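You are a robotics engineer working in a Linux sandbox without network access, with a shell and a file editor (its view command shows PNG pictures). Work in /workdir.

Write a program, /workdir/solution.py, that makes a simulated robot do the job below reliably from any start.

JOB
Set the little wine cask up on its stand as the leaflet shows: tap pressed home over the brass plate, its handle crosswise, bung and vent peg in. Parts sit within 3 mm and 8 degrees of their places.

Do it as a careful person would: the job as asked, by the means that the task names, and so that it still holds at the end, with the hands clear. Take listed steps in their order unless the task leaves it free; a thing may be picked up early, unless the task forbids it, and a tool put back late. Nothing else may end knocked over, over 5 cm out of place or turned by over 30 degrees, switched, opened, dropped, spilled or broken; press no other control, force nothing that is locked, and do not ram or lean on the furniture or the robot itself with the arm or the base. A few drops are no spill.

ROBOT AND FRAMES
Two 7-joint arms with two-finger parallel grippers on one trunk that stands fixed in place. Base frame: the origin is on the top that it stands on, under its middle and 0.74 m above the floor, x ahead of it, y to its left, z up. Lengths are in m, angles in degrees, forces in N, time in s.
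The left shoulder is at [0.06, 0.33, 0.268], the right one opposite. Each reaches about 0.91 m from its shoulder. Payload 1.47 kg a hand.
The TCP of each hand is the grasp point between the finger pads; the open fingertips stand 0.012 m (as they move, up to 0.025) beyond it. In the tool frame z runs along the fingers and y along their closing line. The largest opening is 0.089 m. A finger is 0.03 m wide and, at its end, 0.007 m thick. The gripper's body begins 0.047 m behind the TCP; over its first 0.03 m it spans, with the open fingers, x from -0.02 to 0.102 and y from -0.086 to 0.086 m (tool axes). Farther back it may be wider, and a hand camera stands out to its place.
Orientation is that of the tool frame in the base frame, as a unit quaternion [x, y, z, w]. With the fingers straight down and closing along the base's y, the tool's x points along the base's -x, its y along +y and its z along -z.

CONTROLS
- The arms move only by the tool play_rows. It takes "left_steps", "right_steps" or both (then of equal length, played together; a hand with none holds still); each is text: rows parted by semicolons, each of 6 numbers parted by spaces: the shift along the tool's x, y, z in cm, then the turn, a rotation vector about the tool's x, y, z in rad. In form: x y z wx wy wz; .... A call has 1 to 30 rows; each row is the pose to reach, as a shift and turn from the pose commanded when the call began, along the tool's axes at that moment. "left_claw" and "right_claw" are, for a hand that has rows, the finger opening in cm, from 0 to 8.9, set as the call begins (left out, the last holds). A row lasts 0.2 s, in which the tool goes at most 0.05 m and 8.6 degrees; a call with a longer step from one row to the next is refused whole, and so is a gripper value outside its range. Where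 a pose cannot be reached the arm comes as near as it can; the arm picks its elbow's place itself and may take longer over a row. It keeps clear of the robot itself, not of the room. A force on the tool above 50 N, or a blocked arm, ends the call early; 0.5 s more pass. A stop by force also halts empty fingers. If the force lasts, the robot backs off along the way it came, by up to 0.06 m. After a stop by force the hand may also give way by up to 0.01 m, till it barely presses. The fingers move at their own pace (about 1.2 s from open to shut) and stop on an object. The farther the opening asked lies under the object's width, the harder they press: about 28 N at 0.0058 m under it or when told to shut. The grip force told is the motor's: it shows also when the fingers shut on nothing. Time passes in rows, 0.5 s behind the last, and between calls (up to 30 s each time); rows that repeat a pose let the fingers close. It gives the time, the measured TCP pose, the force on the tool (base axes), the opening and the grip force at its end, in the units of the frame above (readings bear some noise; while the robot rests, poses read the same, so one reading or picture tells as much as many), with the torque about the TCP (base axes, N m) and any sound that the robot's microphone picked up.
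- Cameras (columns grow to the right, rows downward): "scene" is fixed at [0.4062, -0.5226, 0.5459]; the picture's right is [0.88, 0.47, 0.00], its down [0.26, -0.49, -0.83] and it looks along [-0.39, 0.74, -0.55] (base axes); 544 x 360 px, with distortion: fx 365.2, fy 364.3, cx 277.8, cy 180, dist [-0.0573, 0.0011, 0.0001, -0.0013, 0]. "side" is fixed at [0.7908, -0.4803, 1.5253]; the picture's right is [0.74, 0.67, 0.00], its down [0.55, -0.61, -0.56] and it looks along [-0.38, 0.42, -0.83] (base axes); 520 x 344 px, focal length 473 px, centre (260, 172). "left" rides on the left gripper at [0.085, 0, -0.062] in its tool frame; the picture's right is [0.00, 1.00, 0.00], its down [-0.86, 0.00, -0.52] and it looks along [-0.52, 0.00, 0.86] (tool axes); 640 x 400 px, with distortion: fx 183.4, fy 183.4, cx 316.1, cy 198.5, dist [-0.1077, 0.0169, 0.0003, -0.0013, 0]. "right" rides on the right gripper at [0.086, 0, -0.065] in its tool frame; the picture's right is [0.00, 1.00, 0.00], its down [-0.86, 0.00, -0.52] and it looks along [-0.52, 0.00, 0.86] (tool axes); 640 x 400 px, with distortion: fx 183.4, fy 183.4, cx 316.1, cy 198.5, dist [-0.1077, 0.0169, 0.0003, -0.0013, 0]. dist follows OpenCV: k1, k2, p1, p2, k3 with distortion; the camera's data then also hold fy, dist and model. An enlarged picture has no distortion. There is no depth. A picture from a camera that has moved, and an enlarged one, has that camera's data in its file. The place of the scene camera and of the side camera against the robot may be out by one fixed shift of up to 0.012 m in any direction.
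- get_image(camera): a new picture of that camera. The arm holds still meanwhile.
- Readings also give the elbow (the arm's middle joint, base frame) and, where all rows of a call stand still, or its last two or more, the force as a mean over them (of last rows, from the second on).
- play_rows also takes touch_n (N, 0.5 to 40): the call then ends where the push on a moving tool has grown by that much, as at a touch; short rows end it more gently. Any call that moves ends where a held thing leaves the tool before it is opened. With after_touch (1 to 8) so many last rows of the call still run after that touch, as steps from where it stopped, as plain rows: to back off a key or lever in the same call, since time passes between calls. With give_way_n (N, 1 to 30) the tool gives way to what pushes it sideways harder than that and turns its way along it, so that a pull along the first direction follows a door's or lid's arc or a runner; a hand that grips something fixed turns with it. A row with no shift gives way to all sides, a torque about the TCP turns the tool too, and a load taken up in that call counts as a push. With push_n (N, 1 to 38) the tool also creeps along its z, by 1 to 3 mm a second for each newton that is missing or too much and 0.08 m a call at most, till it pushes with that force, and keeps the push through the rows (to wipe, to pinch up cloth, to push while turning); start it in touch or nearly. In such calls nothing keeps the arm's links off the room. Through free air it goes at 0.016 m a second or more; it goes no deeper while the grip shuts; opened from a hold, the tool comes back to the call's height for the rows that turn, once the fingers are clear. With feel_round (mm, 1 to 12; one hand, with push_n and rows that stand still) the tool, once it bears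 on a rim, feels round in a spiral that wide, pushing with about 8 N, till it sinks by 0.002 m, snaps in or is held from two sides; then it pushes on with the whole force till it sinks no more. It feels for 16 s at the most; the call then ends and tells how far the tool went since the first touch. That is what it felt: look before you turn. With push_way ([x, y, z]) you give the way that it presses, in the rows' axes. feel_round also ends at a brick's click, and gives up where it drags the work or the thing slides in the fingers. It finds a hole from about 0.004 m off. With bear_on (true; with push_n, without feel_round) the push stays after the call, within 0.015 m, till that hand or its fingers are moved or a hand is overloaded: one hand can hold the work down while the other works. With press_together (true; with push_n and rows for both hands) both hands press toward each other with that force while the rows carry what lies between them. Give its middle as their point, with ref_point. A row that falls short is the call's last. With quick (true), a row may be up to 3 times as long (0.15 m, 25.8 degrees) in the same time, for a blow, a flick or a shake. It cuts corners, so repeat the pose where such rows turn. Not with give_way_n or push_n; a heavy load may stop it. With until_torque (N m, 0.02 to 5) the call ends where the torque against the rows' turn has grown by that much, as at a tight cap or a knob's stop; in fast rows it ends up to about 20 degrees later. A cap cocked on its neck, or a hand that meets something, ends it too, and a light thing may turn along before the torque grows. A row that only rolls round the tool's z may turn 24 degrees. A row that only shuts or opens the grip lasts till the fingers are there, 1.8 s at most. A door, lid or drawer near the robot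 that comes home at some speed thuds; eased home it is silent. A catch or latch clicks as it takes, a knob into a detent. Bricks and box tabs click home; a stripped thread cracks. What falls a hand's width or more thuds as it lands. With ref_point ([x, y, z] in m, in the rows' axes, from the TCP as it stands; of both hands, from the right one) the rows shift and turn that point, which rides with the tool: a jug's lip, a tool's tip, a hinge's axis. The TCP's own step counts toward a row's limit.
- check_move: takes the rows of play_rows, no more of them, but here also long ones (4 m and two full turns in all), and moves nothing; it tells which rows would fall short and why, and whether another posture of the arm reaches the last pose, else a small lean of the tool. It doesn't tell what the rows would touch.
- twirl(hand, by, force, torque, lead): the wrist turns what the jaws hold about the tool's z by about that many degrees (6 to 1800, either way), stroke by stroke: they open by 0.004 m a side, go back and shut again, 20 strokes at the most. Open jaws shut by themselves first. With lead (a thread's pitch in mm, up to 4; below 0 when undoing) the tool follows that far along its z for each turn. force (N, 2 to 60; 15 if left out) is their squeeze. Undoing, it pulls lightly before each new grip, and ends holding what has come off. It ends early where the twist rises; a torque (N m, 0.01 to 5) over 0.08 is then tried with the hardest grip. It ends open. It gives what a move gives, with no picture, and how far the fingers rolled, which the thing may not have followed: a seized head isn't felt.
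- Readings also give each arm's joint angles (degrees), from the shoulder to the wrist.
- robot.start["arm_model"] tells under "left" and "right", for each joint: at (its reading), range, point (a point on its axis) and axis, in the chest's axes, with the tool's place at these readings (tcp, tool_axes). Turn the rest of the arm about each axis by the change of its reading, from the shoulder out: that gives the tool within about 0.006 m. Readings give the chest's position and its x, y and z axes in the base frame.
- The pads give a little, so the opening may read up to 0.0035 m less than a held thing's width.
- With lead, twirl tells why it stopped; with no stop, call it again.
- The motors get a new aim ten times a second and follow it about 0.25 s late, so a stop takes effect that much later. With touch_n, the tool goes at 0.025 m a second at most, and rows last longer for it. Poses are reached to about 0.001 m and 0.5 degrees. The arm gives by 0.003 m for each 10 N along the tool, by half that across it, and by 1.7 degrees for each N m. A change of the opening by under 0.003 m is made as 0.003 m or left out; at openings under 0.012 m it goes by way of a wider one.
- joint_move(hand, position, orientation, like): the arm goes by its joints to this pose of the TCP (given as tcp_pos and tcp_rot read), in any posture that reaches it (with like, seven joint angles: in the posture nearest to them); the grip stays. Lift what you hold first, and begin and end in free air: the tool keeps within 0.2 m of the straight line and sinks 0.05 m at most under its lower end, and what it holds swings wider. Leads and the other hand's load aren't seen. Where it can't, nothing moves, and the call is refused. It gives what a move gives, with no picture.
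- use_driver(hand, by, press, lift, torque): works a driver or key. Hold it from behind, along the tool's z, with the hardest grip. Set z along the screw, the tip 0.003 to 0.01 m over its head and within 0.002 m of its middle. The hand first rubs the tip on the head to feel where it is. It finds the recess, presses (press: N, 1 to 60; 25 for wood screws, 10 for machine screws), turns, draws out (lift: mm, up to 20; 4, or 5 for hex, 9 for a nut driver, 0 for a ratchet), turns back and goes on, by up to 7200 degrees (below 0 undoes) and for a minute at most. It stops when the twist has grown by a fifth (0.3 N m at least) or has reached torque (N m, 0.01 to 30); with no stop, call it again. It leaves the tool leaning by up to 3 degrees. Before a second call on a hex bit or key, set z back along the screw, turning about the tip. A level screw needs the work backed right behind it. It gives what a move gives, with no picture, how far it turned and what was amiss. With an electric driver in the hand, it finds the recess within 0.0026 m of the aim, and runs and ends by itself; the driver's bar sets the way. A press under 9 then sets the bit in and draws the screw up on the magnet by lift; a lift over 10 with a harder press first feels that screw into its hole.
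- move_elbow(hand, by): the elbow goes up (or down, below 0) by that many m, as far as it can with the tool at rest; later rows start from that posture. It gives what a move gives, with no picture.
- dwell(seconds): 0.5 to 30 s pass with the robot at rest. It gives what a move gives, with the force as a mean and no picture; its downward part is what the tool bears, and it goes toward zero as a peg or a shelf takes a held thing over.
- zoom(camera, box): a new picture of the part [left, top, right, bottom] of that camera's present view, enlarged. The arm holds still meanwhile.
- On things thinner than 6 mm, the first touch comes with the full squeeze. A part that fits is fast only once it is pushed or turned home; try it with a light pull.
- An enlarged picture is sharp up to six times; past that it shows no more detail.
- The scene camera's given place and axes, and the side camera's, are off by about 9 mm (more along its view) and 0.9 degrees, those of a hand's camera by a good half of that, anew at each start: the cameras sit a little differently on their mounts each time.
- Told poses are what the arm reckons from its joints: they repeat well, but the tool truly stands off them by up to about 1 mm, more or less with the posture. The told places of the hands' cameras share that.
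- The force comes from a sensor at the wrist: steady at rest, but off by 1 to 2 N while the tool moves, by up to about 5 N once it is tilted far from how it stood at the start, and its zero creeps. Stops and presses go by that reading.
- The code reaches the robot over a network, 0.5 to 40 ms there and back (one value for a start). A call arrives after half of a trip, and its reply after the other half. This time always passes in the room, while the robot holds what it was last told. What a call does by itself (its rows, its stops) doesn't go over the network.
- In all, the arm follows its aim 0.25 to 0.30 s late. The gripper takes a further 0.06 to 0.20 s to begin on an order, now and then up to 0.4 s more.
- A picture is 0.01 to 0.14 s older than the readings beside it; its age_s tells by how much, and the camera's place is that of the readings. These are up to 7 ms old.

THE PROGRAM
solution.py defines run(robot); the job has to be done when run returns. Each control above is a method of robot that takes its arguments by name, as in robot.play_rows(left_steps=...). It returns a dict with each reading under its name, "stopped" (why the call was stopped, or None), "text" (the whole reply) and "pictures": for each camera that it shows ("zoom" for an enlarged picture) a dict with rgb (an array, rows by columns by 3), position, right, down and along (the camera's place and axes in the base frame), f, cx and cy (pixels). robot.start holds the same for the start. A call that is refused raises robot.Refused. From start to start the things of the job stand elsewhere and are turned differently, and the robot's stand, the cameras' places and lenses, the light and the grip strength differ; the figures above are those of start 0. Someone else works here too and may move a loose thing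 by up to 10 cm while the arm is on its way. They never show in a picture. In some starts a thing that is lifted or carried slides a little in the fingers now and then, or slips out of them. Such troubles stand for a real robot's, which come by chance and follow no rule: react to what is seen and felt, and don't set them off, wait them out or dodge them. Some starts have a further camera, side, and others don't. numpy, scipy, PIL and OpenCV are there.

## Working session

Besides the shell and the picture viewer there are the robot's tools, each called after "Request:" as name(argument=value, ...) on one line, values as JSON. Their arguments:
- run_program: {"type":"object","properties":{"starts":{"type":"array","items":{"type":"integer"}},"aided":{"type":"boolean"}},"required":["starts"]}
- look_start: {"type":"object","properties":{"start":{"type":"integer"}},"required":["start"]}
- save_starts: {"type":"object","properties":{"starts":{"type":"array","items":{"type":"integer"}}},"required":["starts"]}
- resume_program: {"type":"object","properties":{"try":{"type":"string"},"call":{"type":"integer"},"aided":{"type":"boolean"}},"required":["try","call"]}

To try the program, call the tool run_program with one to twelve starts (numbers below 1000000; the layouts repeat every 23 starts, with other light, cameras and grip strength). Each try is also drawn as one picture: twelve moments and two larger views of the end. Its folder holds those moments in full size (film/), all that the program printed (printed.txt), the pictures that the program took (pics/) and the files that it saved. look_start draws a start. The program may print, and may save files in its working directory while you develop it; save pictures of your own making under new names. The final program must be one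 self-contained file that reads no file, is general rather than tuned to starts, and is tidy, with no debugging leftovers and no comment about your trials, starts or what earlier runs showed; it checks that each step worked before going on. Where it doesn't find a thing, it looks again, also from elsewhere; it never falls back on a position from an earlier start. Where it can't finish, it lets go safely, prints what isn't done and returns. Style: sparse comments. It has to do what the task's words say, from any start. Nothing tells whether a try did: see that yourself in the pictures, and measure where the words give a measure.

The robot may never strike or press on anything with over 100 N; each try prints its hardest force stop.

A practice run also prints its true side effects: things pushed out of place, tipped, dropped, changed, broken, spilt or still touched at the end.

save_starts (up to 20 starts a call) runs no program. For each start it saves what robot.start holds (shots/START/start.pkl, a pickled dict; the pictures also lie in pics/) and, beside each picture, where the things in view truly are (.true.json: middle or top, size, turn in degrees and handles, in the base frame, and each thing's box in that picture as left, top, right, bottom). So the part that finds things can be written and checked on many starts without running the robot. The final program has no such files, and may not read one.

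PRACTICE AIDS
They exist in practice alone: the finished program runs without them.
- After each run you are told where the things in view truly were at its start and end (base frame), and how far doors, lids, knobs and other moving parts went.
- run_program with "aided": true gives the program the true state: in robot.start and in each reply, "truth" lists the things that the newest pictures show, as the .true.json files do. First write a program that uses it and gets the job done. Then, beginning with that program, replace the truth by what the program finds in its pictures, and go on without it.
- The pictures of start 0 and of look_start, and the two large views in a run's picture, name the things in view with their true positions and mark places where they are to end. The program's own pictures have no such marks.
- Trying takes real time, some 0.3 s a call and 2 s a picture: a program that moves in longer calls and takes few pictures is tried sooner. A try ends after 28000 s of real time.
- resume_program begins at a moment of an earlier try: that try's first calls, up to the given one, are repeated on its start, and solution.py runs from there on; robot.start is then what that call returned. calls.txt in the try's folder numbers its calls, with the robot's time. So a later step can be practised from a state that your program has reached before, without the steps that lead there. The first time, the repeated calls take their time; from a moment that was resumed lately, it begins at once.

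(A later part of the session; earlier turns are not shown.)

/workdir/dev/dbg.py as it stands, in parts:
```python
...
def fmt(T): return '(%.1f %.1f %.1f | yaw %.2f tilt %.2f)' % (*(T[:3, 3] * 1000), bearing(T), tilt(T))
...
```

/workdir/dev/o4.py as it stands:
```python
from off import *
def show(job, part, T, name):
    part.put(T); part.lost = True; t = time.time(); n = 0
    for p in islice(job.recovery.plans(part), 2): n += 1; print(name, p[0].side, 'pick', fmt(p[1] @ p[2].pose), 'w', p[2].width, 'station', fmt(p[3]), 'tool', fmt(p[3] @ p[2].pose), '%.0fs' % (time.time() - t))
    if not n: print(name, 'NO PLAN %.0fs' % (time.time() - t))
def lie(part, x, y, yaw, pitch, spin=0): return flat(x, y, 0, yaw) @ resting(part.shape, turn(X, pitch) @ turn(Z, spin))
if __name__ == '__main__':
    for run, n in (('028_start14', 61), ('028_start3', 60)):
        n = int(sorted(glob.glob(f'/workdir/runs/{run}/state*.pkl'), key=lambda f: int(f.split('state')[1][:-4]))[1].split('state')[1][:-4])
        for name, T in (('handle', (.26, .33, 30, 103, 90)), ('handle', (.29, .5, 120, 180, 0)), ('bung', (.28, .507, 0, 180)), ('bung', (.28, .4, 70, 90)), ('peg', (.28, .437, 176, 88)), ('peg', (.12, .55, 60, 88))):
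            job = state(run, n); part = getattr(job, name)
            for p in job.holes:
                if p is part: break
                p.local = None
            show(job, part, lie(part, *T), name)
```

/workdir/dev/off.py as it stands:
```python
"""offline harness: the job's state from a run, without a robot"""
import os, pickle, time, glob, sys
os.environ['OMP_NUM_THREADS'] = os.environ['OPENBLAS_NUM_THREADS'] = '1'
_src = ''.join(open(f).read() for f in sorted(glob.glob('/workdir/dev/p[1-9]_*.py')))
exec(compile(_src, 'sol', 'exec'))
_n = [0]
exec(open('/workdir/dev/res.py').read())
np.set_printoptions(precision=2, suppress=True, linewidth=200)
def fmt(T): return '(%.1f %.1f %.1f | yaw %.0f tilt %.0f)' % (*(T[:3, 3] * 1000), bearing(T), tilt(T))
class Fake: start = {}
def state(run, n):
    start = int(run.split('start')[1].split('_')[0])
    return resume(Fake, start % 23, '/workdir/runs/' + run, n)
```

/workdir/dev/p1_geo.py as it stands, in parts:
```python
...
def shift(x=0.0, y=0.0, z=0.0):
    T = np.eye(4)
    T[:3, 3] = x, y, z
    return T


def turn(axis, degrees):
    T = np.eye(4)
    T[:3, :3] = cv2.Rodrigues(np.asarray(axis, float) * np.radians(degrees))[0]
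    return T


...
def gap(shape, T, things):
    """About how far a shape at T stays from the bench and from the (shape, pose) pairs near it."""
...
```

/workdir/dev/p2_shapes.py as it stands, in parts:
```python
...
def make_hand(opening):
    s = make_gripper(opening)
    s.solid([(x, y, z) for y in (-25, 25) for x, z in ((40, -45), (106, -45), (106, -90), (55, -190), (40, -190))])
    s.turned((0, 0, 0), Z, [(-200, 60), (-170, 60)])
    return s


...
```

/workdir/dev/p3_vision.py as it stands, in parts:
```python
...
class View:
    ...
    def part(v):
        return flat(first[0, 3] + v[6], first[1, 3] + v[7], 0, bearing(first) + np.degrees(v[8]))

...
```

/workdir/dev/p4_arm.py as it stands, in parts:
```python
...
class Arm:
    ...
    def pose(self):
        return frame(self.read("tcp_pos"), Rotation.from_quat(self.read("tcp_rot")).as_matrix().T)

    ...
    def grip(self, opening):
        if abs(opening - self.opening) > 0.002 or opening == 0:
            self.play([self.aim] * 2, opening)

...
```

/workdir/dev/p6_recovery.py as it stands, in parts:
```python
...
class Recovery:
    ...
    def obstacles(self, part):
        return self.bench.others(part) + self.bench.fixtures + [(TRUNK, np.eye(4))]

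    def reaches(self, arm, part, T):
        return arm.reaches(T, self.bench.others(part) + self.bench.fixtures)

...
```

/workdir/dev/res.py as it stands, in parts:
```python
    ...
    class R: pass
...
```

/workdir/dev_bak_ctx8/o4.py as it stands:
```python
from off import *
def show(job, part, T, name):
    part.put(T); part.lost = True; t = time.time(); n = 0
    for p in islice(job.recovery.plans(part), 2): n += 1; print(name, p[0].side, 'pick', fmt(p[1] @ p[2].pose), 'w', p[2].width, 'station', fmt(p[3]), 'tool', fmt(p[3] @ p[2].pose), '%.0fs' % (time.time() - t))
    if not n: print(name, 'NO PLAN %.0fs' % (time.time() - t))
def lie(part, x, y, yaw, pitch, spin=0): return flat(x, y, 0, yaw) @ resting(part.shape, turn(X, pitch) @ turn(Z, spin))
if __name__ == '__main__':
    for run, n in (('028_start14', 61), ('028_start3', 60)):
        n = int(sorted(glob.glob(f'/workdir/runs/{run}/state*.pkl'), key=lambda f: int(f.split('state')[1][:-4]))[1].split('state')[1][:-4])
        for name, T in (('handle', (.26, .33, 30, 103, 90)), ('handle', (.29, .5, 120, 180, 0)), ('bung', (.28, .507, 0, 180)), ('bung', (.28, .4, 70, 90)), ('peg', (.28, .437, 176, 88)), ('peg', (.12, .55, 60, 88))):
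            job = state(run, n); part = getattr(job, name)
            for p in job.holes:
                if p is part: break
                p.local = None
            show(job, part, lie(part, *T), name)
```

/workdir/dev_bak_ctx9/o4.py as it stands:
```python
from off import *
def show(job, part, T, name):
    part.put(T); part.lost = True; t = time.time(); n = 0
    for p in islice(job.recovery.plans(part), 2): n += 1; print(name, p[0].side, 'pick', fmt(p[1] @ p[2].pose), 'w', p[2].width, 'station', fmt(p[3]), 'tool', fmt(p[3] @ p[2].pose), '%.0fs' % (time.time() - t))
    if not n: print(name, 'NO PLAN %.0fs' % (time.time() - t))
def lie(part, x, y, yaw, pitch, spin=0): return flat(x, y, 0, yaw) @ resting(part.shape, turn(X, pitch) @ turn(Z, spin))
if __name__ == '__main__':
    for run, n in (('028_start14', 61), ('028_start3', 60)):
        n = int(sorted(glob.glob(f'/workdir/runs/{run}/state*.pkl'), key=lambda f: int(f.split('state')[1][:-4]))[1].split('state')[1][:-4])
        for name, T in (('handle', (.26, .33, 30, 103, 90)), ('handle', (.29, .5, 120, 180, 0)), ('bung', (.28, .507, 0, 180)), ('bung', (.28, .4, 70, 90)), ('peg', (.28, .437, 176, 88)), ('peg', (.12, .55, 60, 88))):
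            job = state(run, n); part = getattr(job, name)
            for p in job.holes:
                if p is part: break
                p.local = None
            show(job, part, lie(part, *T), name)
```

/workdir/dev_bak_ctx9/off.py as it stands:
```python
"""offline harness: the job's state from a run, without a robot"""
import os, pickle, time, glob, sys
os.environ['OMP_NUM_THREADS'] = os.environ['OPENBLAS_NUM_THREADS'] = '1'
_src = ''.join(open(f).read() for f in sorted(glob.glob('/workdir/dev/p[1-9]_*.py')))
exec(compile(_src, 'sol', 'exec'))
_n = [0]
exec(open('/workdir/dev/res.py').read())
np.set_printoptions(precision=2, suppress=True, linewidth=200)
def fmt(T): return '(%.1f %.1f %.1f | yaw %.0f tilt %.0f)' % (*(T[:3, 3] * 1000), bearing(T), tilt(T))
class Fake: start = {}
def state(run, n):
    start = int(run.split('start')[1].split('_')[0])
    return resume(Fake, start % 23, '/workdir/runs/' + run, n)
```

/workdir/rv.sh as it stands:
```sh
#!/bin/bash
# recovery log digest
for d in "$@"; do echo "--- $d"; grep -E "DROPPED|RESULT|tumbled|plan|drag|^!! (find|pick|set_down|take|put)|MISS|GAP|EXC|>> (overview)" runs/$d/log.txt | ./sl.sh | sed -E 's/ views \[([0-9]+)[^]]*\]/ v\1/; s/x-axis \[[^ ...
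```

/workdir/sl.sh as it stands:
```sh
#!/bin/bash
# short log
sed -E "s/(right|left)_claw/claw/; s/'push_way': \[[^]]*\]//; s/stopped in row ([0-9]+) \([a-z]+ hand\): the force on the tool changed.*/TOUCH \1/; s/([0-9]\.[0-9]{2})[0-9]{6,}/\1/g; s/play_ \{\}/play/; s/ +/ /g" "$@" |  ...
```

Request:
run_program(starts=[0,2,4,6,10,13], aided=true)

```text
start 0: the program crashed; ended at 1510 s after 778 calls; force stops 0; side effects: none; picture: runs/033_start0/film.png
truly, at the start (base frame, m): cask stand base middle [0.208, 0.118, 0.01], turned 80.0 degrees; cask saddle middle [0.16, -0.12, 0.034], turned 90.0 degrees; cask saddle middle [0.09, -0.12, 0.034], turned 90.0 degrees; notched rail middle [0.278, -0.101, 0.01], turned 78.0 degrees; little wine cask middle [0.01, 0.15, 0.07], turned 180.0 degrees; tap handle middle [0.175, 0.42, 0.02], turned -180.0 degrees; wooden bung middle [0.175, 0.475, 0.018], turned 90.0 degrees; vent peg middle [0.175, 0.525, 0.019], turned 90.0 degrees; brass tap middle [0.175, 0.345, 0.022], turned -180.0 degrees
truly, at the end (base frame, m): cask stand base middle [0.208, 0.118, 0.01], turned 80.0 degrees; cask saddle middle [0.21, 0.133, 0.039], turned 170.0 degrees; cask saddle middle [0.196, 0.054, 0.039], turned 169.0 degrees; notched rail middle [0.202, 0.094, 0.037], turned 80.0 degrees; little wine cask middle [0.203, 0.094, 0.116], turned 170.0 degrees; tap handle middle [0.175, 0.42, 0.02], turned -180.0 degrees; wooden bung middle [0.175, 0.475, 0.018], turned 90.0 degrees; vent peg middle [0.175, 0.525, 0.019], turned 90.0 degrees; brass tap middle [0.159, 0.378, 0.019], turned 50.0 degrees; leaflet middle [-0.2, 0.161, 0.133], turned 82.0 degrees
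front saddle in its slot: staged drop
tap pressed home: staged drop
Traceback (most recent call last):
  File "solution.py", line 2054, in set_up
    try: _set_up(self, part)
         ~~~~~~~^^^^^^^^^^^^
  File "solution.py", line 1977, in g
    return f(self, *a, **k)
  File "solution.py", line 1509, in set_up
    raise Lost(f"the {part.shape.name} could not be stood up")
<run_path>.Lost: the tap could not be stood up

During handling of the above exception, another exception occurred:

Traceback (most recent call last):
  File "solution.py", line 1875, in run
    if not job.persist(name, step):
           ~~~~~~~~~~~^^^^^^^^^^^^
  File "solution.py", line 1845, in persist
    self.recover(len(troubles))
    ~~~~~~~~~~~~^^^^^^^^^^^^^^^
  File "solution.py", line 1838, in recover
    self.recovery.set_up(part)
    ~~~~~~~~~~~~~~~~~~~~^^^^^^
  File "solution.py", line 2057, in set_up
    if isinstance(e, Lost) or len(_fails) > 1: raise SystemError('abort')
                                               ^^^^^^^^^^^^^^^^^^^^^^^^^^
SystemError: abort

start 2: the program ran to its end; ended at 1132 s after 650 calls; force stops 0; side effects: none; picture: runs/033_start2/film.png
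truly, at the start (base frame, m): cask stand base middle [0.239, 0.109, 0.01], turned 117.0 degrees; cask saddle middle [0.21, -0.12, 0.034], turned 90.0 degrees; cask saddle middle [0.14, -0.12, 0.034], turned 90.0 degrees; notched rail middle [0.263, -0.13, 0.01], turned 102.0 degrees; little wine cask middle [0.06, 0.15, 0.07], turned -180.0 degrees; tap handle middle [0.225, 0.42, 0.02], turned -180.0 degrees; wooden bung middle [0.225, 0.475, 0.018], turned 90.0 degrees; vent peg middle [0.225, 0.525, 0.019], turned 90.0 degrees; brass tap middle [0.225, 0.345, 0.022], turned -180.0 degrees
truly, at the end (base frame, m): cask stand base middle [0.239, 0.109, 0.01], turned 117.0 degrees; cask saddle middle [0.232, 0.122, 0.039], turned -153.0 degrees; cask saddle middle [0.268, 0.05, 0.039], turned -153.0 degrees; notched rail middle [0.25, 0.086, 0.037], turned 117.0 degrees; little wine cask middle [0.251, 0.086, 0.116], turned -153.0 degrees; tap handle middle [0.208, 0.171, 0.098], turned -154.0 degrees; wooden bung middle [0.251, 0.086, 0.155], turned 116.0 degrees; vent peg middle [0.251, 0.086, 0.168], turned 117.0 degrees; brass tap middle [0.217, 0.154, 0.075], turned -153.0 degrees
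front saddle in its slot: staged drop
tap pressed home: staged drop

start 4: the program ran to its end; ended at 1253 s after 735 calls; force stops 0; side effects: none; picture: runs/033_start4/film.png
truly, at the start (base frame, m): cask stand base middle [0.174, 0.126, 0.01], turned 83.0 degrees; cask saddle middle [0.16, -0.12, 0.034], turned 90.0 degrees; cask saddle middle [0.09, -0.12, 0.034], turned 90.0 degrees; notched rail middle [0.221, -0.121, 0.01], turned 82.0 degrees; little wine cask middle [0.01, 0.15, 0.07], turned 180.0 degrees; tap handle middle [0.175, 0.42, 0.02], turned -180.0 degrees; wooden bung middle [0.175, 0.475, 0.018], turned 90.0 degrees; vent peg middle [0.175, 0.525, 0.019], turned 90.0 degrees; brass tap middle [0.175, 0.345, 0.022], turned -180.0 degrees
truly, at the end (base frame, m): cask stand base middle [0.174, 0.126, 0.01], turned 83.0 degrees; cask saddle middle [0.175, 0.141, 0.039], turned -7.0 degrees; cask saddle middle [0.166, 0.061, 0.039], turned 173.0 degrees; notched rail middle [0.171, 0.101, 0.037], turned 83.0 degrees; little wine cask middle [0.171, 0.101, 0.116], turned 174.0 degrees; tap handle middle [0.182, 0.196, 0.098], turned 174.0 degrees; wooden bung middle [0.171, 0.101, 0.155], turned 83.0 degrees; vent peg middle [0.171, 0.101, 0.169], turned 93.0 degrees; brass tap middle [0.179, 0.176, 0.075], turned 174.0 degrees
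front saddle in its slot: staged drop
rail in the saddles: the rail left the fingers
vent peg in: staged drop

start 6: the program crashed; ended at 919 s after 464 calls; force stops 0; side effects: tcask tap is still touched; picture: runs/033_start6/film.png
truly, at the start (base frame, m): cask stand base middle [0.22, 0.105, 0.01], turned 94.0 degrees; cask saddle middle [0.21, -0.12, 0.034], turned 90.0 degrees; cask saddle middle [0.14, -0.12, 0.034], turned 90.0 degrees; notched rail middle [0.297, -0.148, 0.01], turned 115.0 degrees; little wine cask middle [0.06, 0.15, 0.07], turned -180.0 degrees; tap handle middle [0.225, 0.42, 0.02], turned -180.0 degrees; wooden bung middle [0.225, 0.475, 0.018], turned 90.0 degrees; vent peg middle [0.225, 0.525, 0.019], turned 90.0 degrees; brass tap middle [0.225, 0.345, 0.022], turned -180.0 degrees
truly, at the end (base frame, m): cask stand base middle [0.22, 0.105, 0.01], turned 94.0 degrees; cask saddle middle [0.218, 0.12, 0.039], turned -176.0 degrees; cask saddle middle [0.224, 0.04, 0.039], turned -176.0 degrees; notched rail middle [0.221, 0.08, 0.037], turned 94.0 degrees; little wine cask middle [0.221, 0.08, 0.116], turned -176.0 degrees; tap handle middle [0.225, 0.42, 0.02], turned -180.0 degrees; wooden bung middle [0.225, 0.475, 0.018], turned 90.0 degrees; vent peg middle [0.225, 0.525, 0.019], turned 90.0 degrees; brass tap middle [0.321, 0.184, 0.009], turned 171.0 degrees
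cask on the saddles: the cask left the fingers
tap pressed home: the tap left the fingers
tap pressed home: the cask was not found
Traceback (most recent call last):
  File "solution.py", line 2054, in set_up
    try: _set_up(self, part)
         ~~~~~~~^^^^^^^^^^^^
  File "solution.py", line 1977, in g
    return f(self, *a, **k)
  File "solution.py", line 1503, in set_up
    held = self.pick_up(part)
  File "solution.py", line 1977, in g
    return f(self, *a, **k)
  File "solution.py", line 1437, in pick_up
    bench.lift(arm)
    ~~~~~~~~~~^^^^^
  File "solution.py", line 1185, in lift
    if arm.move(raised(arm.aim, 0.025), 0.003, touch_n=15):
       ~~~~~~~~^^^^^^^^^^^^^^^^^^^^^^^^^^^^^^^^^^^^^^^^^^^
  File "solution.py", line 936, in move
    stopped = self.play([self.aim @ twist(v * k / n) for k in range(1, n + 1)], **options)
  File "solution.py", line 923, in play
    stopped = self.call("play_rows", **options)["stopped"] or ""
              ~~~~~~~~~^^^^^^^^^^^^^^^^^^^^^^^^
  File "solution.py", line 1895, in _logged
    r = _call(self, control, **args)
  File "solution.py", line 835, in call
    raise Trouble(f"the {part.shape.name} left the fingers")
<run_path>.Trouble: the tap left the fingers

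During handling of the above exception, another exception occurred:

Traceback (most recent call last):
  File "solution.py", line 1875, in run
    if not job.persist(name, step):
           ~~~~~~~~~~~^^^^^^^^^^^^
  File "solution.py", line 1845, in persist
    self.recover(len(troubles))
    ~~~~~~~~~~~~^^^^^^^^^^^^^^^
  File "solution.py", line 1838, in recover
    self.recovery.set_up(part)
    ~~~~~~~~~~~~~~~~~~~~^^^^^^
  File "solution.py", line 2057, in set_up
    if isinstance(e, Lost) or len(_fails) > 1: raise SystemError('abort')
                                               ^^^^^^^^^^^^^^^^^^^^^^^^^^
SystemError: abort

start 10: the program ran to its end; ended at 723 s after 472 calls; force stops 0; side effects: none; picture: runs/033_start10/film.png
truly, at the start (base frame, m): cask stand base middle [0.262, 0.165, 0.01], turned 76.0 degrees; cask saddle middle [0.21, -0.12, 0.034], turned 90.0 degrees; cask saddle middle [0.14, -0.12, 0.034], turned 90.0 degrees; notched rail middle [0.277, -0.136, 0.01], turned 77.0 degrees; little wine cask middle [0.06, 0.15, 0.07], turned -180.0 degrees; tap handle middle [0.225, 0.42, 0.02], turned -180.0 degrees; wooden bung middle [0.225, 0.475, 0.018], turned 90.0 degrees; vent peg middle [0.225, 0.525, 0.019], turned 90.0 degrees; brass tap middle [0.225, 0.345, 0.022], turned -180.0 degrees
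truly, at the end (base frame, m): cask stand base middle [0.262, 0.165, 0.01], turned 76.0 degrees; cask saddle middle [0.266, 0.18, 0.039], turned 166.0 degrees; cask saddle middle [0.246, 0.102, 0.039], turned 166.0 degrees; notched rail middle [0.256, 0.141, 0.037], turned 76.0 degrees; little wine cask middle [0.256, 0.141, 0.116], turned 166.0 degrees; tap handle middle [0.279, 0.233, 0.098], turned 165.0 degrees; wooden bung middle [0.256, 0.14, 0.155], turned 76.0 degrees; vent peg middle [0.256, 0.141, 0.169], turned 76.0 degrees; brass tap middle [0.274, 0.214, 0.075], turned 166.0 degrees
front saddle in its slot: staged drop
handle in the tap: staged drop

start 13: the program crashed; ended at 729 s after 408 calls; force stops 0; side effects: tcask key is still touched; picture: runs/033_start13/film.png
truly, at the start (base frame, m): cask stand base middle [0.225, 0.113, 0.01], turned 75.0 degrees; cask saddle middle [0.21, -0.12, 0.034], turned 90.0 degrees; cask saddle middle [0.14, -0.12, 0.034], turned 90.0 degrees; notched rail middle [0.255, -0.114, 0.01], turned 104.0 degrees; little wine cask middle [0.06, 0.15, 0.07], turned -180.0 degrees; tap handle middle [0.225, 0.42, 0.02], turned -180.0 degrees; wooden bung middle [0.225, 0.475, 0.018], turned 90.0 degrees; vent peg middle [0.225, 0.525, 0.019], turned 90.0 degrees; brass tap middle [0.225, 0.345, 0.022], turned -180.0 degrees
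truly, at the end (base frame, m): cask stand base middle [0.225, 0.113, 0.01], turned 75.0 degrees; cask saddle middle [0.229, 0.127, 0.039], turned 165.0 degrees; cask saddle middle [0.207, 0.05, 0.039], turned 165.0 degrees; notched rail middle [0.218, 0.088, 0.037], turned 75.0 degrees; little wine cask middle [0.218, 0.088, 0.116], turned 165.0 degrees; tap handle middle [0.262, 0.28, 0.224], turned 140.0 degrees; wooden bung middle [0.225, 0.475, 0.018], turned 90.0 degrees; vent peg middle [0.225, 0.525, 0.019], turned 90.0 degrees; brass tap middle [0.238, 0.162, 0.075], turned 165.0 degrees
 did not close square on the handle
Traceback (most recent call last):
  File "solution.py", line 2054, in set_up
    try: _set_up(self, part)
         ~~~~~~~^^^^^^^^^^^^
  File "solution.py", line 1977, in g
    return f(self, *a, **k)
  File "solution.py", line 1505, in set_up
    self.set_down(*held)
    ~~~~~~~~~~~~~^^^^^^^
  File "solution.py", line 1977, in g
    return f(self, *a, **k)
  File "solution.py", line 1471, in set_down
    bench.go(arm, arm.carrying(raised(station, 0.03)))
    ~~~~~~~~^^^^^^^^^^^^^^^^^^^^^^^^^^^^^^^^^^^^^^^^^^
  File "solution.py", line 1953, in go
    return _go(self, arm, T)
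  File "solution.py", line 1108, in go
    arm.travel(above)
    ~~~~~~~~~~^^^^^^^
  File "solution.py", line 901, in travel
    return self.travel(T, splits - 1)
           ~~~~~~~~~~~^^^^^^^^^^^^^^^
  File "solution.py", line 901, in travel
    return self.travel(T, splits - 1)
           ~~~~~~~~~~~^^^^^^^^^^^^^^^
  File "solution.py", line 903, in travel
    stopped = self.call("joint_move", hand=self.side, position=T[:3, 3].tolist(), like=goal.tolist(),
              ~~~~~~~~~^^^^^^^^^^^^^^^^^^^^^^^^^^^^^^^^^^^^^^^^^^^^^^^^^^^^^^^^^^^^^^^^^^^^^^^^^^^^^^
  File "solution.py", line 1895, in _logged
    r = _call(self, control, **args)
  File "solution.py", line 829, in call
    raise Blocked(f"the {self.side} arm refused: {refusal}") from None
<run_path>.Blocked: the left arm refused: it found no way there; nothing moved

During handling of the above exception, another exception occurred:

Traceback (most recent call last):
  File "solution.py", line 1875, in run
    if not job.persist(name, step):
           ~~~~~~~~~~~^^^^^^^^^^^^
  File "solution.py", line 1845, in persist
    self.recover(len(troubles))
    ~~~~~~~~~~~~^^^^^^^^^^^^^^^
  File "solution.py", line 1838, in recover
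    self.recovery.set_up(part)
    ~~~~~~~~~~~~~~~~~~~~^^^^^^
  File "solution.py", line 2057, in set_up
    if isinstance(e, Lost) or len(_fails) > 1: raise SystemError('abort')
                                               ^^^^^^^^^^^^^^^^^^^^^^^^^^
SystemError: abort
```

```bash
cd /workdir; ./rv.sh 033_start0 033_start6 033_start13 | grep -v "saddle\|w 39" | cut -c1-140
```

```text
--- 033_start0
>> overview #49
 EXC #177 left joint_move (290 272 220 179 134) REFUSED
>> overview #314
DROPPED tap above (172 362 74 89 8) #351
 tumbled tap v363 spot [171 342 17] r 45 -> (168 352 24 -179 66) m46 15.9s
 tumbled tap v375 spot [185 360 2] r 21 -> (163 348 17 -178 81) m36 13.4s
>> overview #383
 tumbled tap v402 spot [213 281 0 ] r 45 -> (217 271 9 -27 91) m85 18.2s
 tumbled tap v414 spot [203 288 0] r 21 -> (217 271 8 -28 91) m87 15.9s
 plan left part (217 271 9 -28 91) tool (230 295 28 61 178) w 10 station (282 320 9 90 90) tool (255 320 27 180 180) 5.5s
 tumbled tap v465 spot [274 300 0 ] r 45 -> (282 321 8 90 90) m89 17.8s
 tumbled tap v477 spot [273 300 -0] r 21 -> (282 320 8 90 90) m86 16.0s
 plan left part (282 320 9 90 90) tool (282 300 28 0 149) w 58 station (175 365 44 -15 2) tool (161 389 46 -101 120) 2.0s
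 plan left part (282 320 9 90 90) tool (289 300 26 -179 129) w 58 station (175 365 44 -30 2) tool (167 390 52 61 139) 2.5s
 tumbled tap v531 spot [158 374 16] r 45 -> (173 366 29 -26 5) m85 17.2s
 tumbled tap v542 spot [156 375 0] r 21 -> (173 367 30 -26 6) m89 15.2s
 plan left part (173 367 30 -26 6) tool (161 390 39 60 153) w 58 station (256 381 9 105 90) tool (273 365 24 -165 115) 6.6s
 EXC #564 left joint_move (162 389 220 59 153) REFUSED
 tumbled tap v592 spot [254 360 0 ] r 45 -> (257 381 8 105 91) m86 15.9s
 tumbled tap v604 spot [254 360 -0] r 21 -> (257 381 9 105 90) m86 15.2s
 plan left part (257 381 9 105 90) tool (265 363 29 14 144) w 58 station (175 364 44 -15 2) tool (161 389 48 -102 125) 2.6s
 plan left part (257 381 9 105 90) tool (270 364 27 -165 129) w 58 station (175 364 44 -30 2) tool (167 390 53 61 139) 3.0s
 EXC #630 left joint_move (270 364 219 -165 129) REFUSED
 tumbled tap v659 spot [157 373 17] r 45 -> (173 366 30 -34 7) m86 12.0s
 tumbled tap v670 spot [157 377 0 ] r 21 -> (173 367 29 -33 6) m91 13.7s
 plan left part (173 367 29 -33 6) tool (163 391 41 53 157) w 58 station (216 301 9 105 90) tool (235 285 23 -165 110) 6.4s
 tumbled tap v719 spot [213 279 0 ] r 45 -> (215 301 9 105 91) m85 16.1s
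 EXC #732 right joint_move (212 250 219 89 179) REFUSED
 EXC #735 right joint_move (270 80 234 -42 178) REFUSED
 tumbled tap v731 spot [212 280 -0 ] r 21 -> (215 301 9 105 91) m86 15.7s
 plan left part (215 301 9 105 91) tool (227 284 27 -165 128) w 58 station (175 364 44 -30 2) tool (167 389 52 61 139) 2.1s
RESULT fail tap calls 353-773 the tap could not be stood up
--- 033_start6
>> overview #48
 EXC #139 right play_rows (59 150 222 0 179) the cask left the fingers stopped in row 4 (right hand): the held thing left the tool; the comm
 tumbled cask v143 spot [ 59 150 0 ] r 74 -> (59 153 58 -89 18) m89 30.0s
 tumbled cask v155 spot [ 55 152 6] r 29 -> (59 152 58 -89 18) m89 23.7s
 plan right part (59 152 58 90 18) tool (45 151 131 0 178) w 54 station (221 80 104 93 0) tool (231 81 178 3 160) 1.7s
 tumbled cask v193 spot [221 80 46] r 74 -> (220 80 104 93 0) m90 33.9s
 tumbled cask v199 spot [220 80 52] r 29 -> (220 80 104 93 0) m88 23.4s
RESULT ok cask calls 139-203
>> overview #226
 EXC #260 left joint_move (233 258 219 82 166) the tap left the fingers stopped (left hand): the held thing left the tool; the commanded pos
 tumbled tap v274 spot [232 227 0 ] r 45 -> (187 205 25 98 59) m46 16.7s
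 tumbled tap v286 spot [197 186 6] r 21 -> (198 153 29 -56 44) m27 13.2s
>> overview #291
 tumbled tap v306 spot [186 168 0 ] r 45 -> (188 141 30 -96 95) m82 17.1s
 tumbled tap v313 spot [182 161 20] r 21 -> (189 141 29 -95 92) m83 14.4s
 plan left part (189 141 29 -95 92) tool (194 180 52 85 150) w 18 station (332 160 9 -90 90) tool (332 199 31 90 150) 12.4s
 MISS v349 cask (223 72 104 94 1) m40 moved [-7 -1 0 0 -1 0] fit226
 MISS v353 cask (222 70 105 94 0) m40 moved [-9 -1 1 0 -0 0] fit229
 MISS v358 cask (202 79 58 92 0) m32 moved [-2 0 0 -0 -0 -0] fit235
 MISS v364 cask (213 72 58 96 0) m31 moved [-1 6 0 0 -0 3] fit241
 MISS v368 cask (113 148 57 86 0) m30 moved [11 7 -0 0 0 -2] fit243
 MISS v374 cask (206 80 58 91 0) m34 moved [-7 -6 0 0 -0 -0] fit249
 MISS v380 cask (193 182 58 86 0) m28 moved [-3 4 0 0 -0 0] fit255
RESULT fail tap calls 262-380 the cask was not found
 tumbled cask v383 spot [220 80 45 ] r 74 -> (222 66 104 95 3) m91 32.6s
 tumbled cask v389 spot [222 67 51] r 29 -> (222 66 104 95 3) m88 21.5s
RESULT ok cask calls 380-394
 tumbled tap v426 spot [324 179 0 ] r 45 -> (332 164 8 -89 91) m87 18.2s
 tumbled tap v438 spot [324 184 -0] r 21 -> (332 164 8 -90 92) m82 16.2s
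 plan left part (332 164 9 -90 92) tool (329 184 27 0 157) w 58 station (224 365 45 105 2) tool (246 350 43 -170 109) 2.9s
 EXC #464 left play_rows (331 184 45 0 158) the tap left the fingers stopped in row 8 (left hand): the held thing left the tool; the command
!! pick_up the tap left the fingers
RESULT fail tap calls 394-464 the tap left the fingers
--- 033_start13
 MISS v034 rack (205 -115 0 -76 0) m42 moved [-4 4 0 0 0 13] fit23
 MISS v036 rack (127 -119 -0 -90 0) m39 moved [-0 -2 -0 0 0 -0] fit25
>> overview #54
>> overview #161
DROPPED handle above (228 425 45 93 9) #244
 tumbled handle v253 spot [228 425 17] r 38 -> (224 402 25 -116 102) m90 18.0s
 tumbled handle v265 spot [223 400 18] r 19 -> (224 402 26 -114 103) m88 14.0s
 plan left part (224 402 26 -114 103) tool (216 386 45 64 178) w 30 station (302 400 7 135 90) tool (315 400 29 -180 165) 12.4s
 tumbled handle v310 spot [304 400 0 ] r 38 -> (305 400 7 26 105) m85 18.8s
 tumbled handle v322 spot [306 400 -2] r 19 -> (304 400 7 -34 105) m79 16.1s
 plan left part (304 400 10 145 105) tool (312 395 35 1 152) w 30 station (244 181 103 -150 1) tool (267 194 103 -150 98) 3.3s
 plan left part (304 400 10 145 105) tool (312 395 35 -178 152) w 30 station (244 181 103 -135 1) tool (263 199 103 46 98) 4.6s
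!! pick_up the fingers did not close square on the handle
RESULT fail handle calls 244-355 the fingers did not close square on the handle
 tumbled handle v364 spot [306 400 0 ] r 38 -> (300 416 7 30 102) m86 18.5s
 tumbled handle v376 spot [302 416 -1] r 19 -> (300 416 7 2 102) m83 16.1s
 plan left part (300 416 7 2 102) tool (308 417 29 5 167) w 30 station (244 181 103 59 1) tool (255 200 106 3 89) 4.6s
 EXC #400 left joint_move (281 308 228 132 132) REFUSED
 EXC #406 left joint_move (267 300 233 -178 111) REFUSED
!! set_down REFUSED
RESULT fail handle calls 355-406 REFUSED
```

```bash
cd /workdir; awk '/#34[0-9] /{f=1} f' runs/033_start13/log.txt | ./sl.sh | grep -vE "^ #3(5[6-9]|6[0-9]|7[0-9]) " | sed -E 's/ F \[[^]]*\] M \[[^]]*\]//' | cut -c1-170 | head -60; cd dev; cat > o15.py <<'E'
from o4 import *
job=state('033_start0',351); R=job.recovery; part=job.tap; part.lost=True
print(fmt(part.taken_from))
hole=job.tray.pose@shift(-.08,0,0)
for yaw in range(-180,180,30):
    T=hole@turn(Z,yaw)@part.rest; tool=T@part.grip.pose
    print(fmt(T),[(s.name,round(1000*gap(make_hand(part.grip.opening),tool,[(s,P)]),1)) for s,P in R.obstacles(part) if gap(make_hand(part.grip.opening),tool,[(s,P)])<.003], R.reaches(job.left,part,tool))
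E
python3 o15.py
```

```text
 #340 t=572.9 l play (312.7 398.3 105.1 | yaw 1.26 tilt 152.99) op 38.0/0N 
 #341 t=573.6 l play (312.7 398.2 105.3 | yaw 1.26 tilt 152.99) op 38.0/0N 
 text: each, approached as far as the arm can: row 1 (row 1: joint 5, 7 at its end (1 is at the shoulder); short by 0.016 m and 1.0 degrees) / right_tcp_pos: [0.3301, -0.
 plan left part (304.9 400.1 10.6 | yaw 145.66 tilt 105.30) tool (312.6 395.5 35.0 | yaw -178.15 tilt 152.76) w 30 station (244.7 181.8 103.3 | yaw -135.78 tilt 1.35) too
 #342 t=575.8 l play (312.6 398.0 224.2 | yaw 1.36 tilt 153.12) op 38.0/0N 
 #343 t=579.2 l joint {} (287.7 298.6 224.0 | yaw -153.53 tilt 154.62) op 38.0/0N [ 68. -46. -56. 139. 164. -60. 53.]
 #344 t=582.6 l joint {} (262.9 200.0 224.0 | yaw 45.02 tilt 98.54) op 38.0/0N [ 118. -101. -83. 121. 163. -80. -77.]
 #345 t=584.2 l play (262.7 199.8 137.1 | yaw 45.45 tilt 98.39) op 38.0/0N 
 see v346 tap (244.1 181.0 83.7 | yaw 74.27 tilt 1.19) m 0.76 moved [-0.46 -1.10 -0.06 | 0.15 -0.16 0.00] fit198
 #347 t=586.0 l play (263.0 199.9 224.6 | yaw 45.49 tilt 98.57) op 38.0/0N 
 #348 t=587.9 l joint {} (287.7 297.8 223.6 | yaw 120.34 tilt 156.08) op 38.0/0N [ 64. -46. -52. 141. 163. -59. -35.]
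 #349 t=589.8 l joint {} (312.5 395.7 223.9 | yaw -178.00 tilt 152.62) op 38.0/0N [ 8. 10. -12. 116. 170. -79. -1.]
 #350 t=591.9 l play (312.5 395.7 75.0 | yaw -178.12 tilt 152.62) op 38.0/0N 
 see v351 handle (304.4 400.4 9.9 | yaw 145.51 tilt 105.23) m 0.70 moved [0.85 0.10 -0.29 | 0.14 -0.10 -0.01] fit199
 #352 t=593.0 l play (312.5 395.5 54.4 | yaw -178.16 tilt 152.77) op 38.0/0N 
 #353 t=594.6 l play_ {'touch_n': 5} (312.4 395.5 34.0 | yaw -178.16 tilt 152.77) op 38.0/0N 
 #354 t=595.9 l play_ {'claw': 0} (313.0 395.4 35.6 | yaw -178.27 tilt 152.83) op 0.0/23N 
 #355 t=597.9 l play_ {'claw': 3.8} (313.0 395.4 35.9 | yaw -178.16 tilt 152.77) op 38.0/0N 
!! pick_up the fingers did not close square on the handle
!! set_up the fingers did not close square on the handle
RESULT fail handle calls 244-355 the fingers did not close square on the handle
>> set_up handle #355
>> centre_cask #355
 see v357 cask (218.2 89.2 103.5 | yaw 74.23 tilt 0.34) m 0.84 moved [0.05 0.11 -0.28 | -0.08 0.01 0.01] fit200
 see v358 base (224.9 113.6 -0.4 | yaw 74.84 tilt 0.22) m 0.80 moved [0.05 -0.01 -0.05 | -0.00 0.02 0.03] fit201
== after centre_cask #359 saddle [0.34 0.05 -0.08 | 0.05 -0.05 -0.20] saddle [0.70 -0.52 -0.04 | 0.13 -0.01 -0.19] rail [-1.18 -0.99 -0.87 | -0.12 0.16 0.10] cask [-0.60 
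>> find handle #359
 tumbled handle views [364, 368, 372] spot [306.36 400.37 0. ] r 38 -> (300.8 416.8 7.2 | yaw 30.10 tilt 102.49) x-axis [0.21 0.12 0.97] m 0.86 18.5s
 #381 t=659.6 l play (302.6 387.3 220.8 | yaw 90.16 tilt 179.89) op 60.0/0N 
 #382 t=663.5 l joint {} (302.7 447.2 219.9 | yaw -90.00 tilt 179.84) op 60.0/0N [ 45. -19. -57. 128. 162. -64. 87.]
 #383 t=665.1 l play (302.2 447.5 133.8 | yaw -90.08 tilt 179.84) op 60.0/0N 
 tumbled handle views [376, 380, 384] spot [302.77 416.93 -1.67] r 19 -> (300.9 416.8 7.7 | yaw 2.20 tilt 102.74) x-axis [0.22 0.01 0.98] m 0.83 16.1s
>> pick_up handle #384
 plan left part (300.9 416.8 7.9 | yaw 2.20 tilt 102.74) tool (308.8 417.3 29.3 | yaw 5.36 tilt 167.24) w 30 station (244.2 181.1 103.4 | yaw 59.29 tilt 1.11) tool (255.9
 #385 t=687.4 l play_ {'claw': 3.8} (302.5 447.4 134.1 | yaw -90.08 tilt 179.84) op 38.0/0N 
 #386 t=689.0 l play (303.1 446.8 223.1 | yaw -90.08 tilt 179.74) op 38.0/0N 
 #387 t=694.7 l joint {} (255.4 200.6 223.5 | yaw 1.05 tilt 89.47) op 38.0/0N [ 73. -72. -97. 151. 8. 79. -108.]
 #388 t=696.3 l play (255.6 200.5 136.4 | yaw 6.38 tilt 89.25) op 38.0/0N 
 see v389 tap (242.2 181.9 83.8 | yaw 74.39 tilt 1.05) m 0.87 moved [0.29 1.92 0.41 | -0.05 -0.05 0.10] fit234
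 #390 t=698.0 l play (255.7 200.6 224.1 | yaw -2.84 tilt 89.51) op 38.0/0N 
 #391 t=702.8 l joint {} (308.6 416.8 223.4 | yaw 5.06 tilt 167.25) op 38.0/0N [ 84. -27. -82. 123. 154. -77. -159.]
 #392 t=705.0 l play (308.4 417.1 68.8 | yaw 5.62 tilt 167.14) op 38.0/0N 
 see v393 handle (301.3 416.3 7.8 | yaw 3.19 tilt 103.26) m 0.92 moved [0.03 0.54 0.37 | 0.06 -0.52 -0.20] fit235
 #394 t=706.0 l play (308.7 416.9 48.9 | yaw 5.49 tilt 166.79) op 38.0/0N 
 #395 t=707.6 l play_ {'touch_n': 5} (309.0 417.0 29.2 | yaw 5.48 tilt 166.90) op 38.0/0N 
 #396 t=709.0 l play_ {'claw': 0} (309.1 417.0 29.3 | yaw 5.48 tilt 166.90) op 29.9/28N 
 #397 t=711.3 l play_ {'touch_n': 15} (309.5 416.8 54.4 | yaw 5.48 tilt 166.90) op 29.9/28N 
>> set_down #397
 #398 t=713.7 l play (309.6 416.7 228.5 | yaw 5.50 tilt 166.90) op 29.9/29N 
 #399 t=716.1 l joint {} (296.3 362.9 228.2 | yaw 66.42 tilt 152.84) op 29.9/28N [ 87. -48. -78. 123. 159. -80. -91.]
 #400 t=718.3 l joint {} (281.8 308.7 228.1 | yaw 132.41 tilt 132.47) op 29.9/28N [ 92. -67. -78. 126. 163. -78. -24.]
 EXC #400 left joint_move (281.8 308.7 228.1 | yaw 132.41 tilt 132.47) the left arm refused: it found no way there; nothing moved | None snap
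 #401 t=720.2 l joint {} (290.7 454.8 238.8 | yaw 111.15 tilt 154.47) op 29.9/28N [ 69. -48. -79. 118. 158. -81. -68.]
 #402 t=721.4 l joint {} (295.4 527.7 244.7 | yaw 100.22 tilt 166.09) op 29.9/28N [ 66. -39. -84. 112. 154. -80. -88.]
 #403 t=722.5 l joint {} (300.3 600.3 250.2 | yaw 89.84 tilt 179.84) op 29.9/28N [ 66. -31. -90. 107. 148. -76. -105.]
 #404 t=724.7 l joint {} (288.5 500.4 244.3 | yaw 133.46 tilt 155.58) op 29.9/28N [ 65. -48. -81. 114. 157. -82. -54.]
 #405 t=726.7 l joint {} (277.2 400.7 239.1 | yaw 170.27 tilt 133.71) op 29.9/28N [ 71. -66. -77. 123. 163. -81. 0.]
 #406 t=728.9 l joint {} (267.7 300.6 233.2 | yaw -178.76 tilt 111.49) op 29.9/28N [ 84. -86. -80. 130. 166. -75. 52.]
 EXC #406 left joint_move (267.7 300.6 233.2 | yaw -178.76 tilt 111.49) the left arm refused: it found no way there; nothing moved | None snap
!! set_down the left arm refused: it found no way there; nothing moved
(175.0 365.2 30.1 | yaw 90 tilt 2)
(175.4 365.6 30.4 | yaw -90 tilt 2) [('tray', np.float64(1.0)), ('trunk', np.float64(-23.1))] True
(175.4 365.6 30.4 | yaw -60 tilt 2) [('tray', np.float64(1.1)), ('trunk', np.float64(-9.0))] True
(175.4 365.6 30.4 | yaw -30 tilt 2) [('tray', np.float64(1.2))] True
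(175.4 365.6 30.4 | yaw -0 tilt 2) [('tray', np.float64(1.0))] False
(175.4 365.6 30.4 | yaw 30 tilt 2) [('tray', np.float64(1.0))] True
(175.4 365.6 30.4 | yaw 60 tilt 2) [('tray', np.float64(1.0))] True
(175.4 365.6 30.4 | yaw 90 tilt 2) [('tray', np.float64(1.0))] True
(175.4 365.6 30.4 | yaw 120 tilt 2) [('tray', np.float64(1.1)), ('trunk', np.float64(-11.6))] True
(175.4 365.6 30.4 | yaw 150 tilt 2) [('tray', np.float64(1.2)), ('trunk', np.float64(-31.3))] True
(175.4 365.6 30.4 | yaw 180 tilt 2) [('tray', np.float64(1.0)), ('trunk', np.float64(-61.2))] False
(175.4 365.6 30.4 | yaw -150 tilt 2) [('tray', np.float64(1.0)), ('trunk', np.float64(-69.7))] False
(175.4 365.6 30.4 | yaw -120 tilt 2) [('tray', np.float64(1.0)), ('trunk', np.float64(-56.2))] False
```

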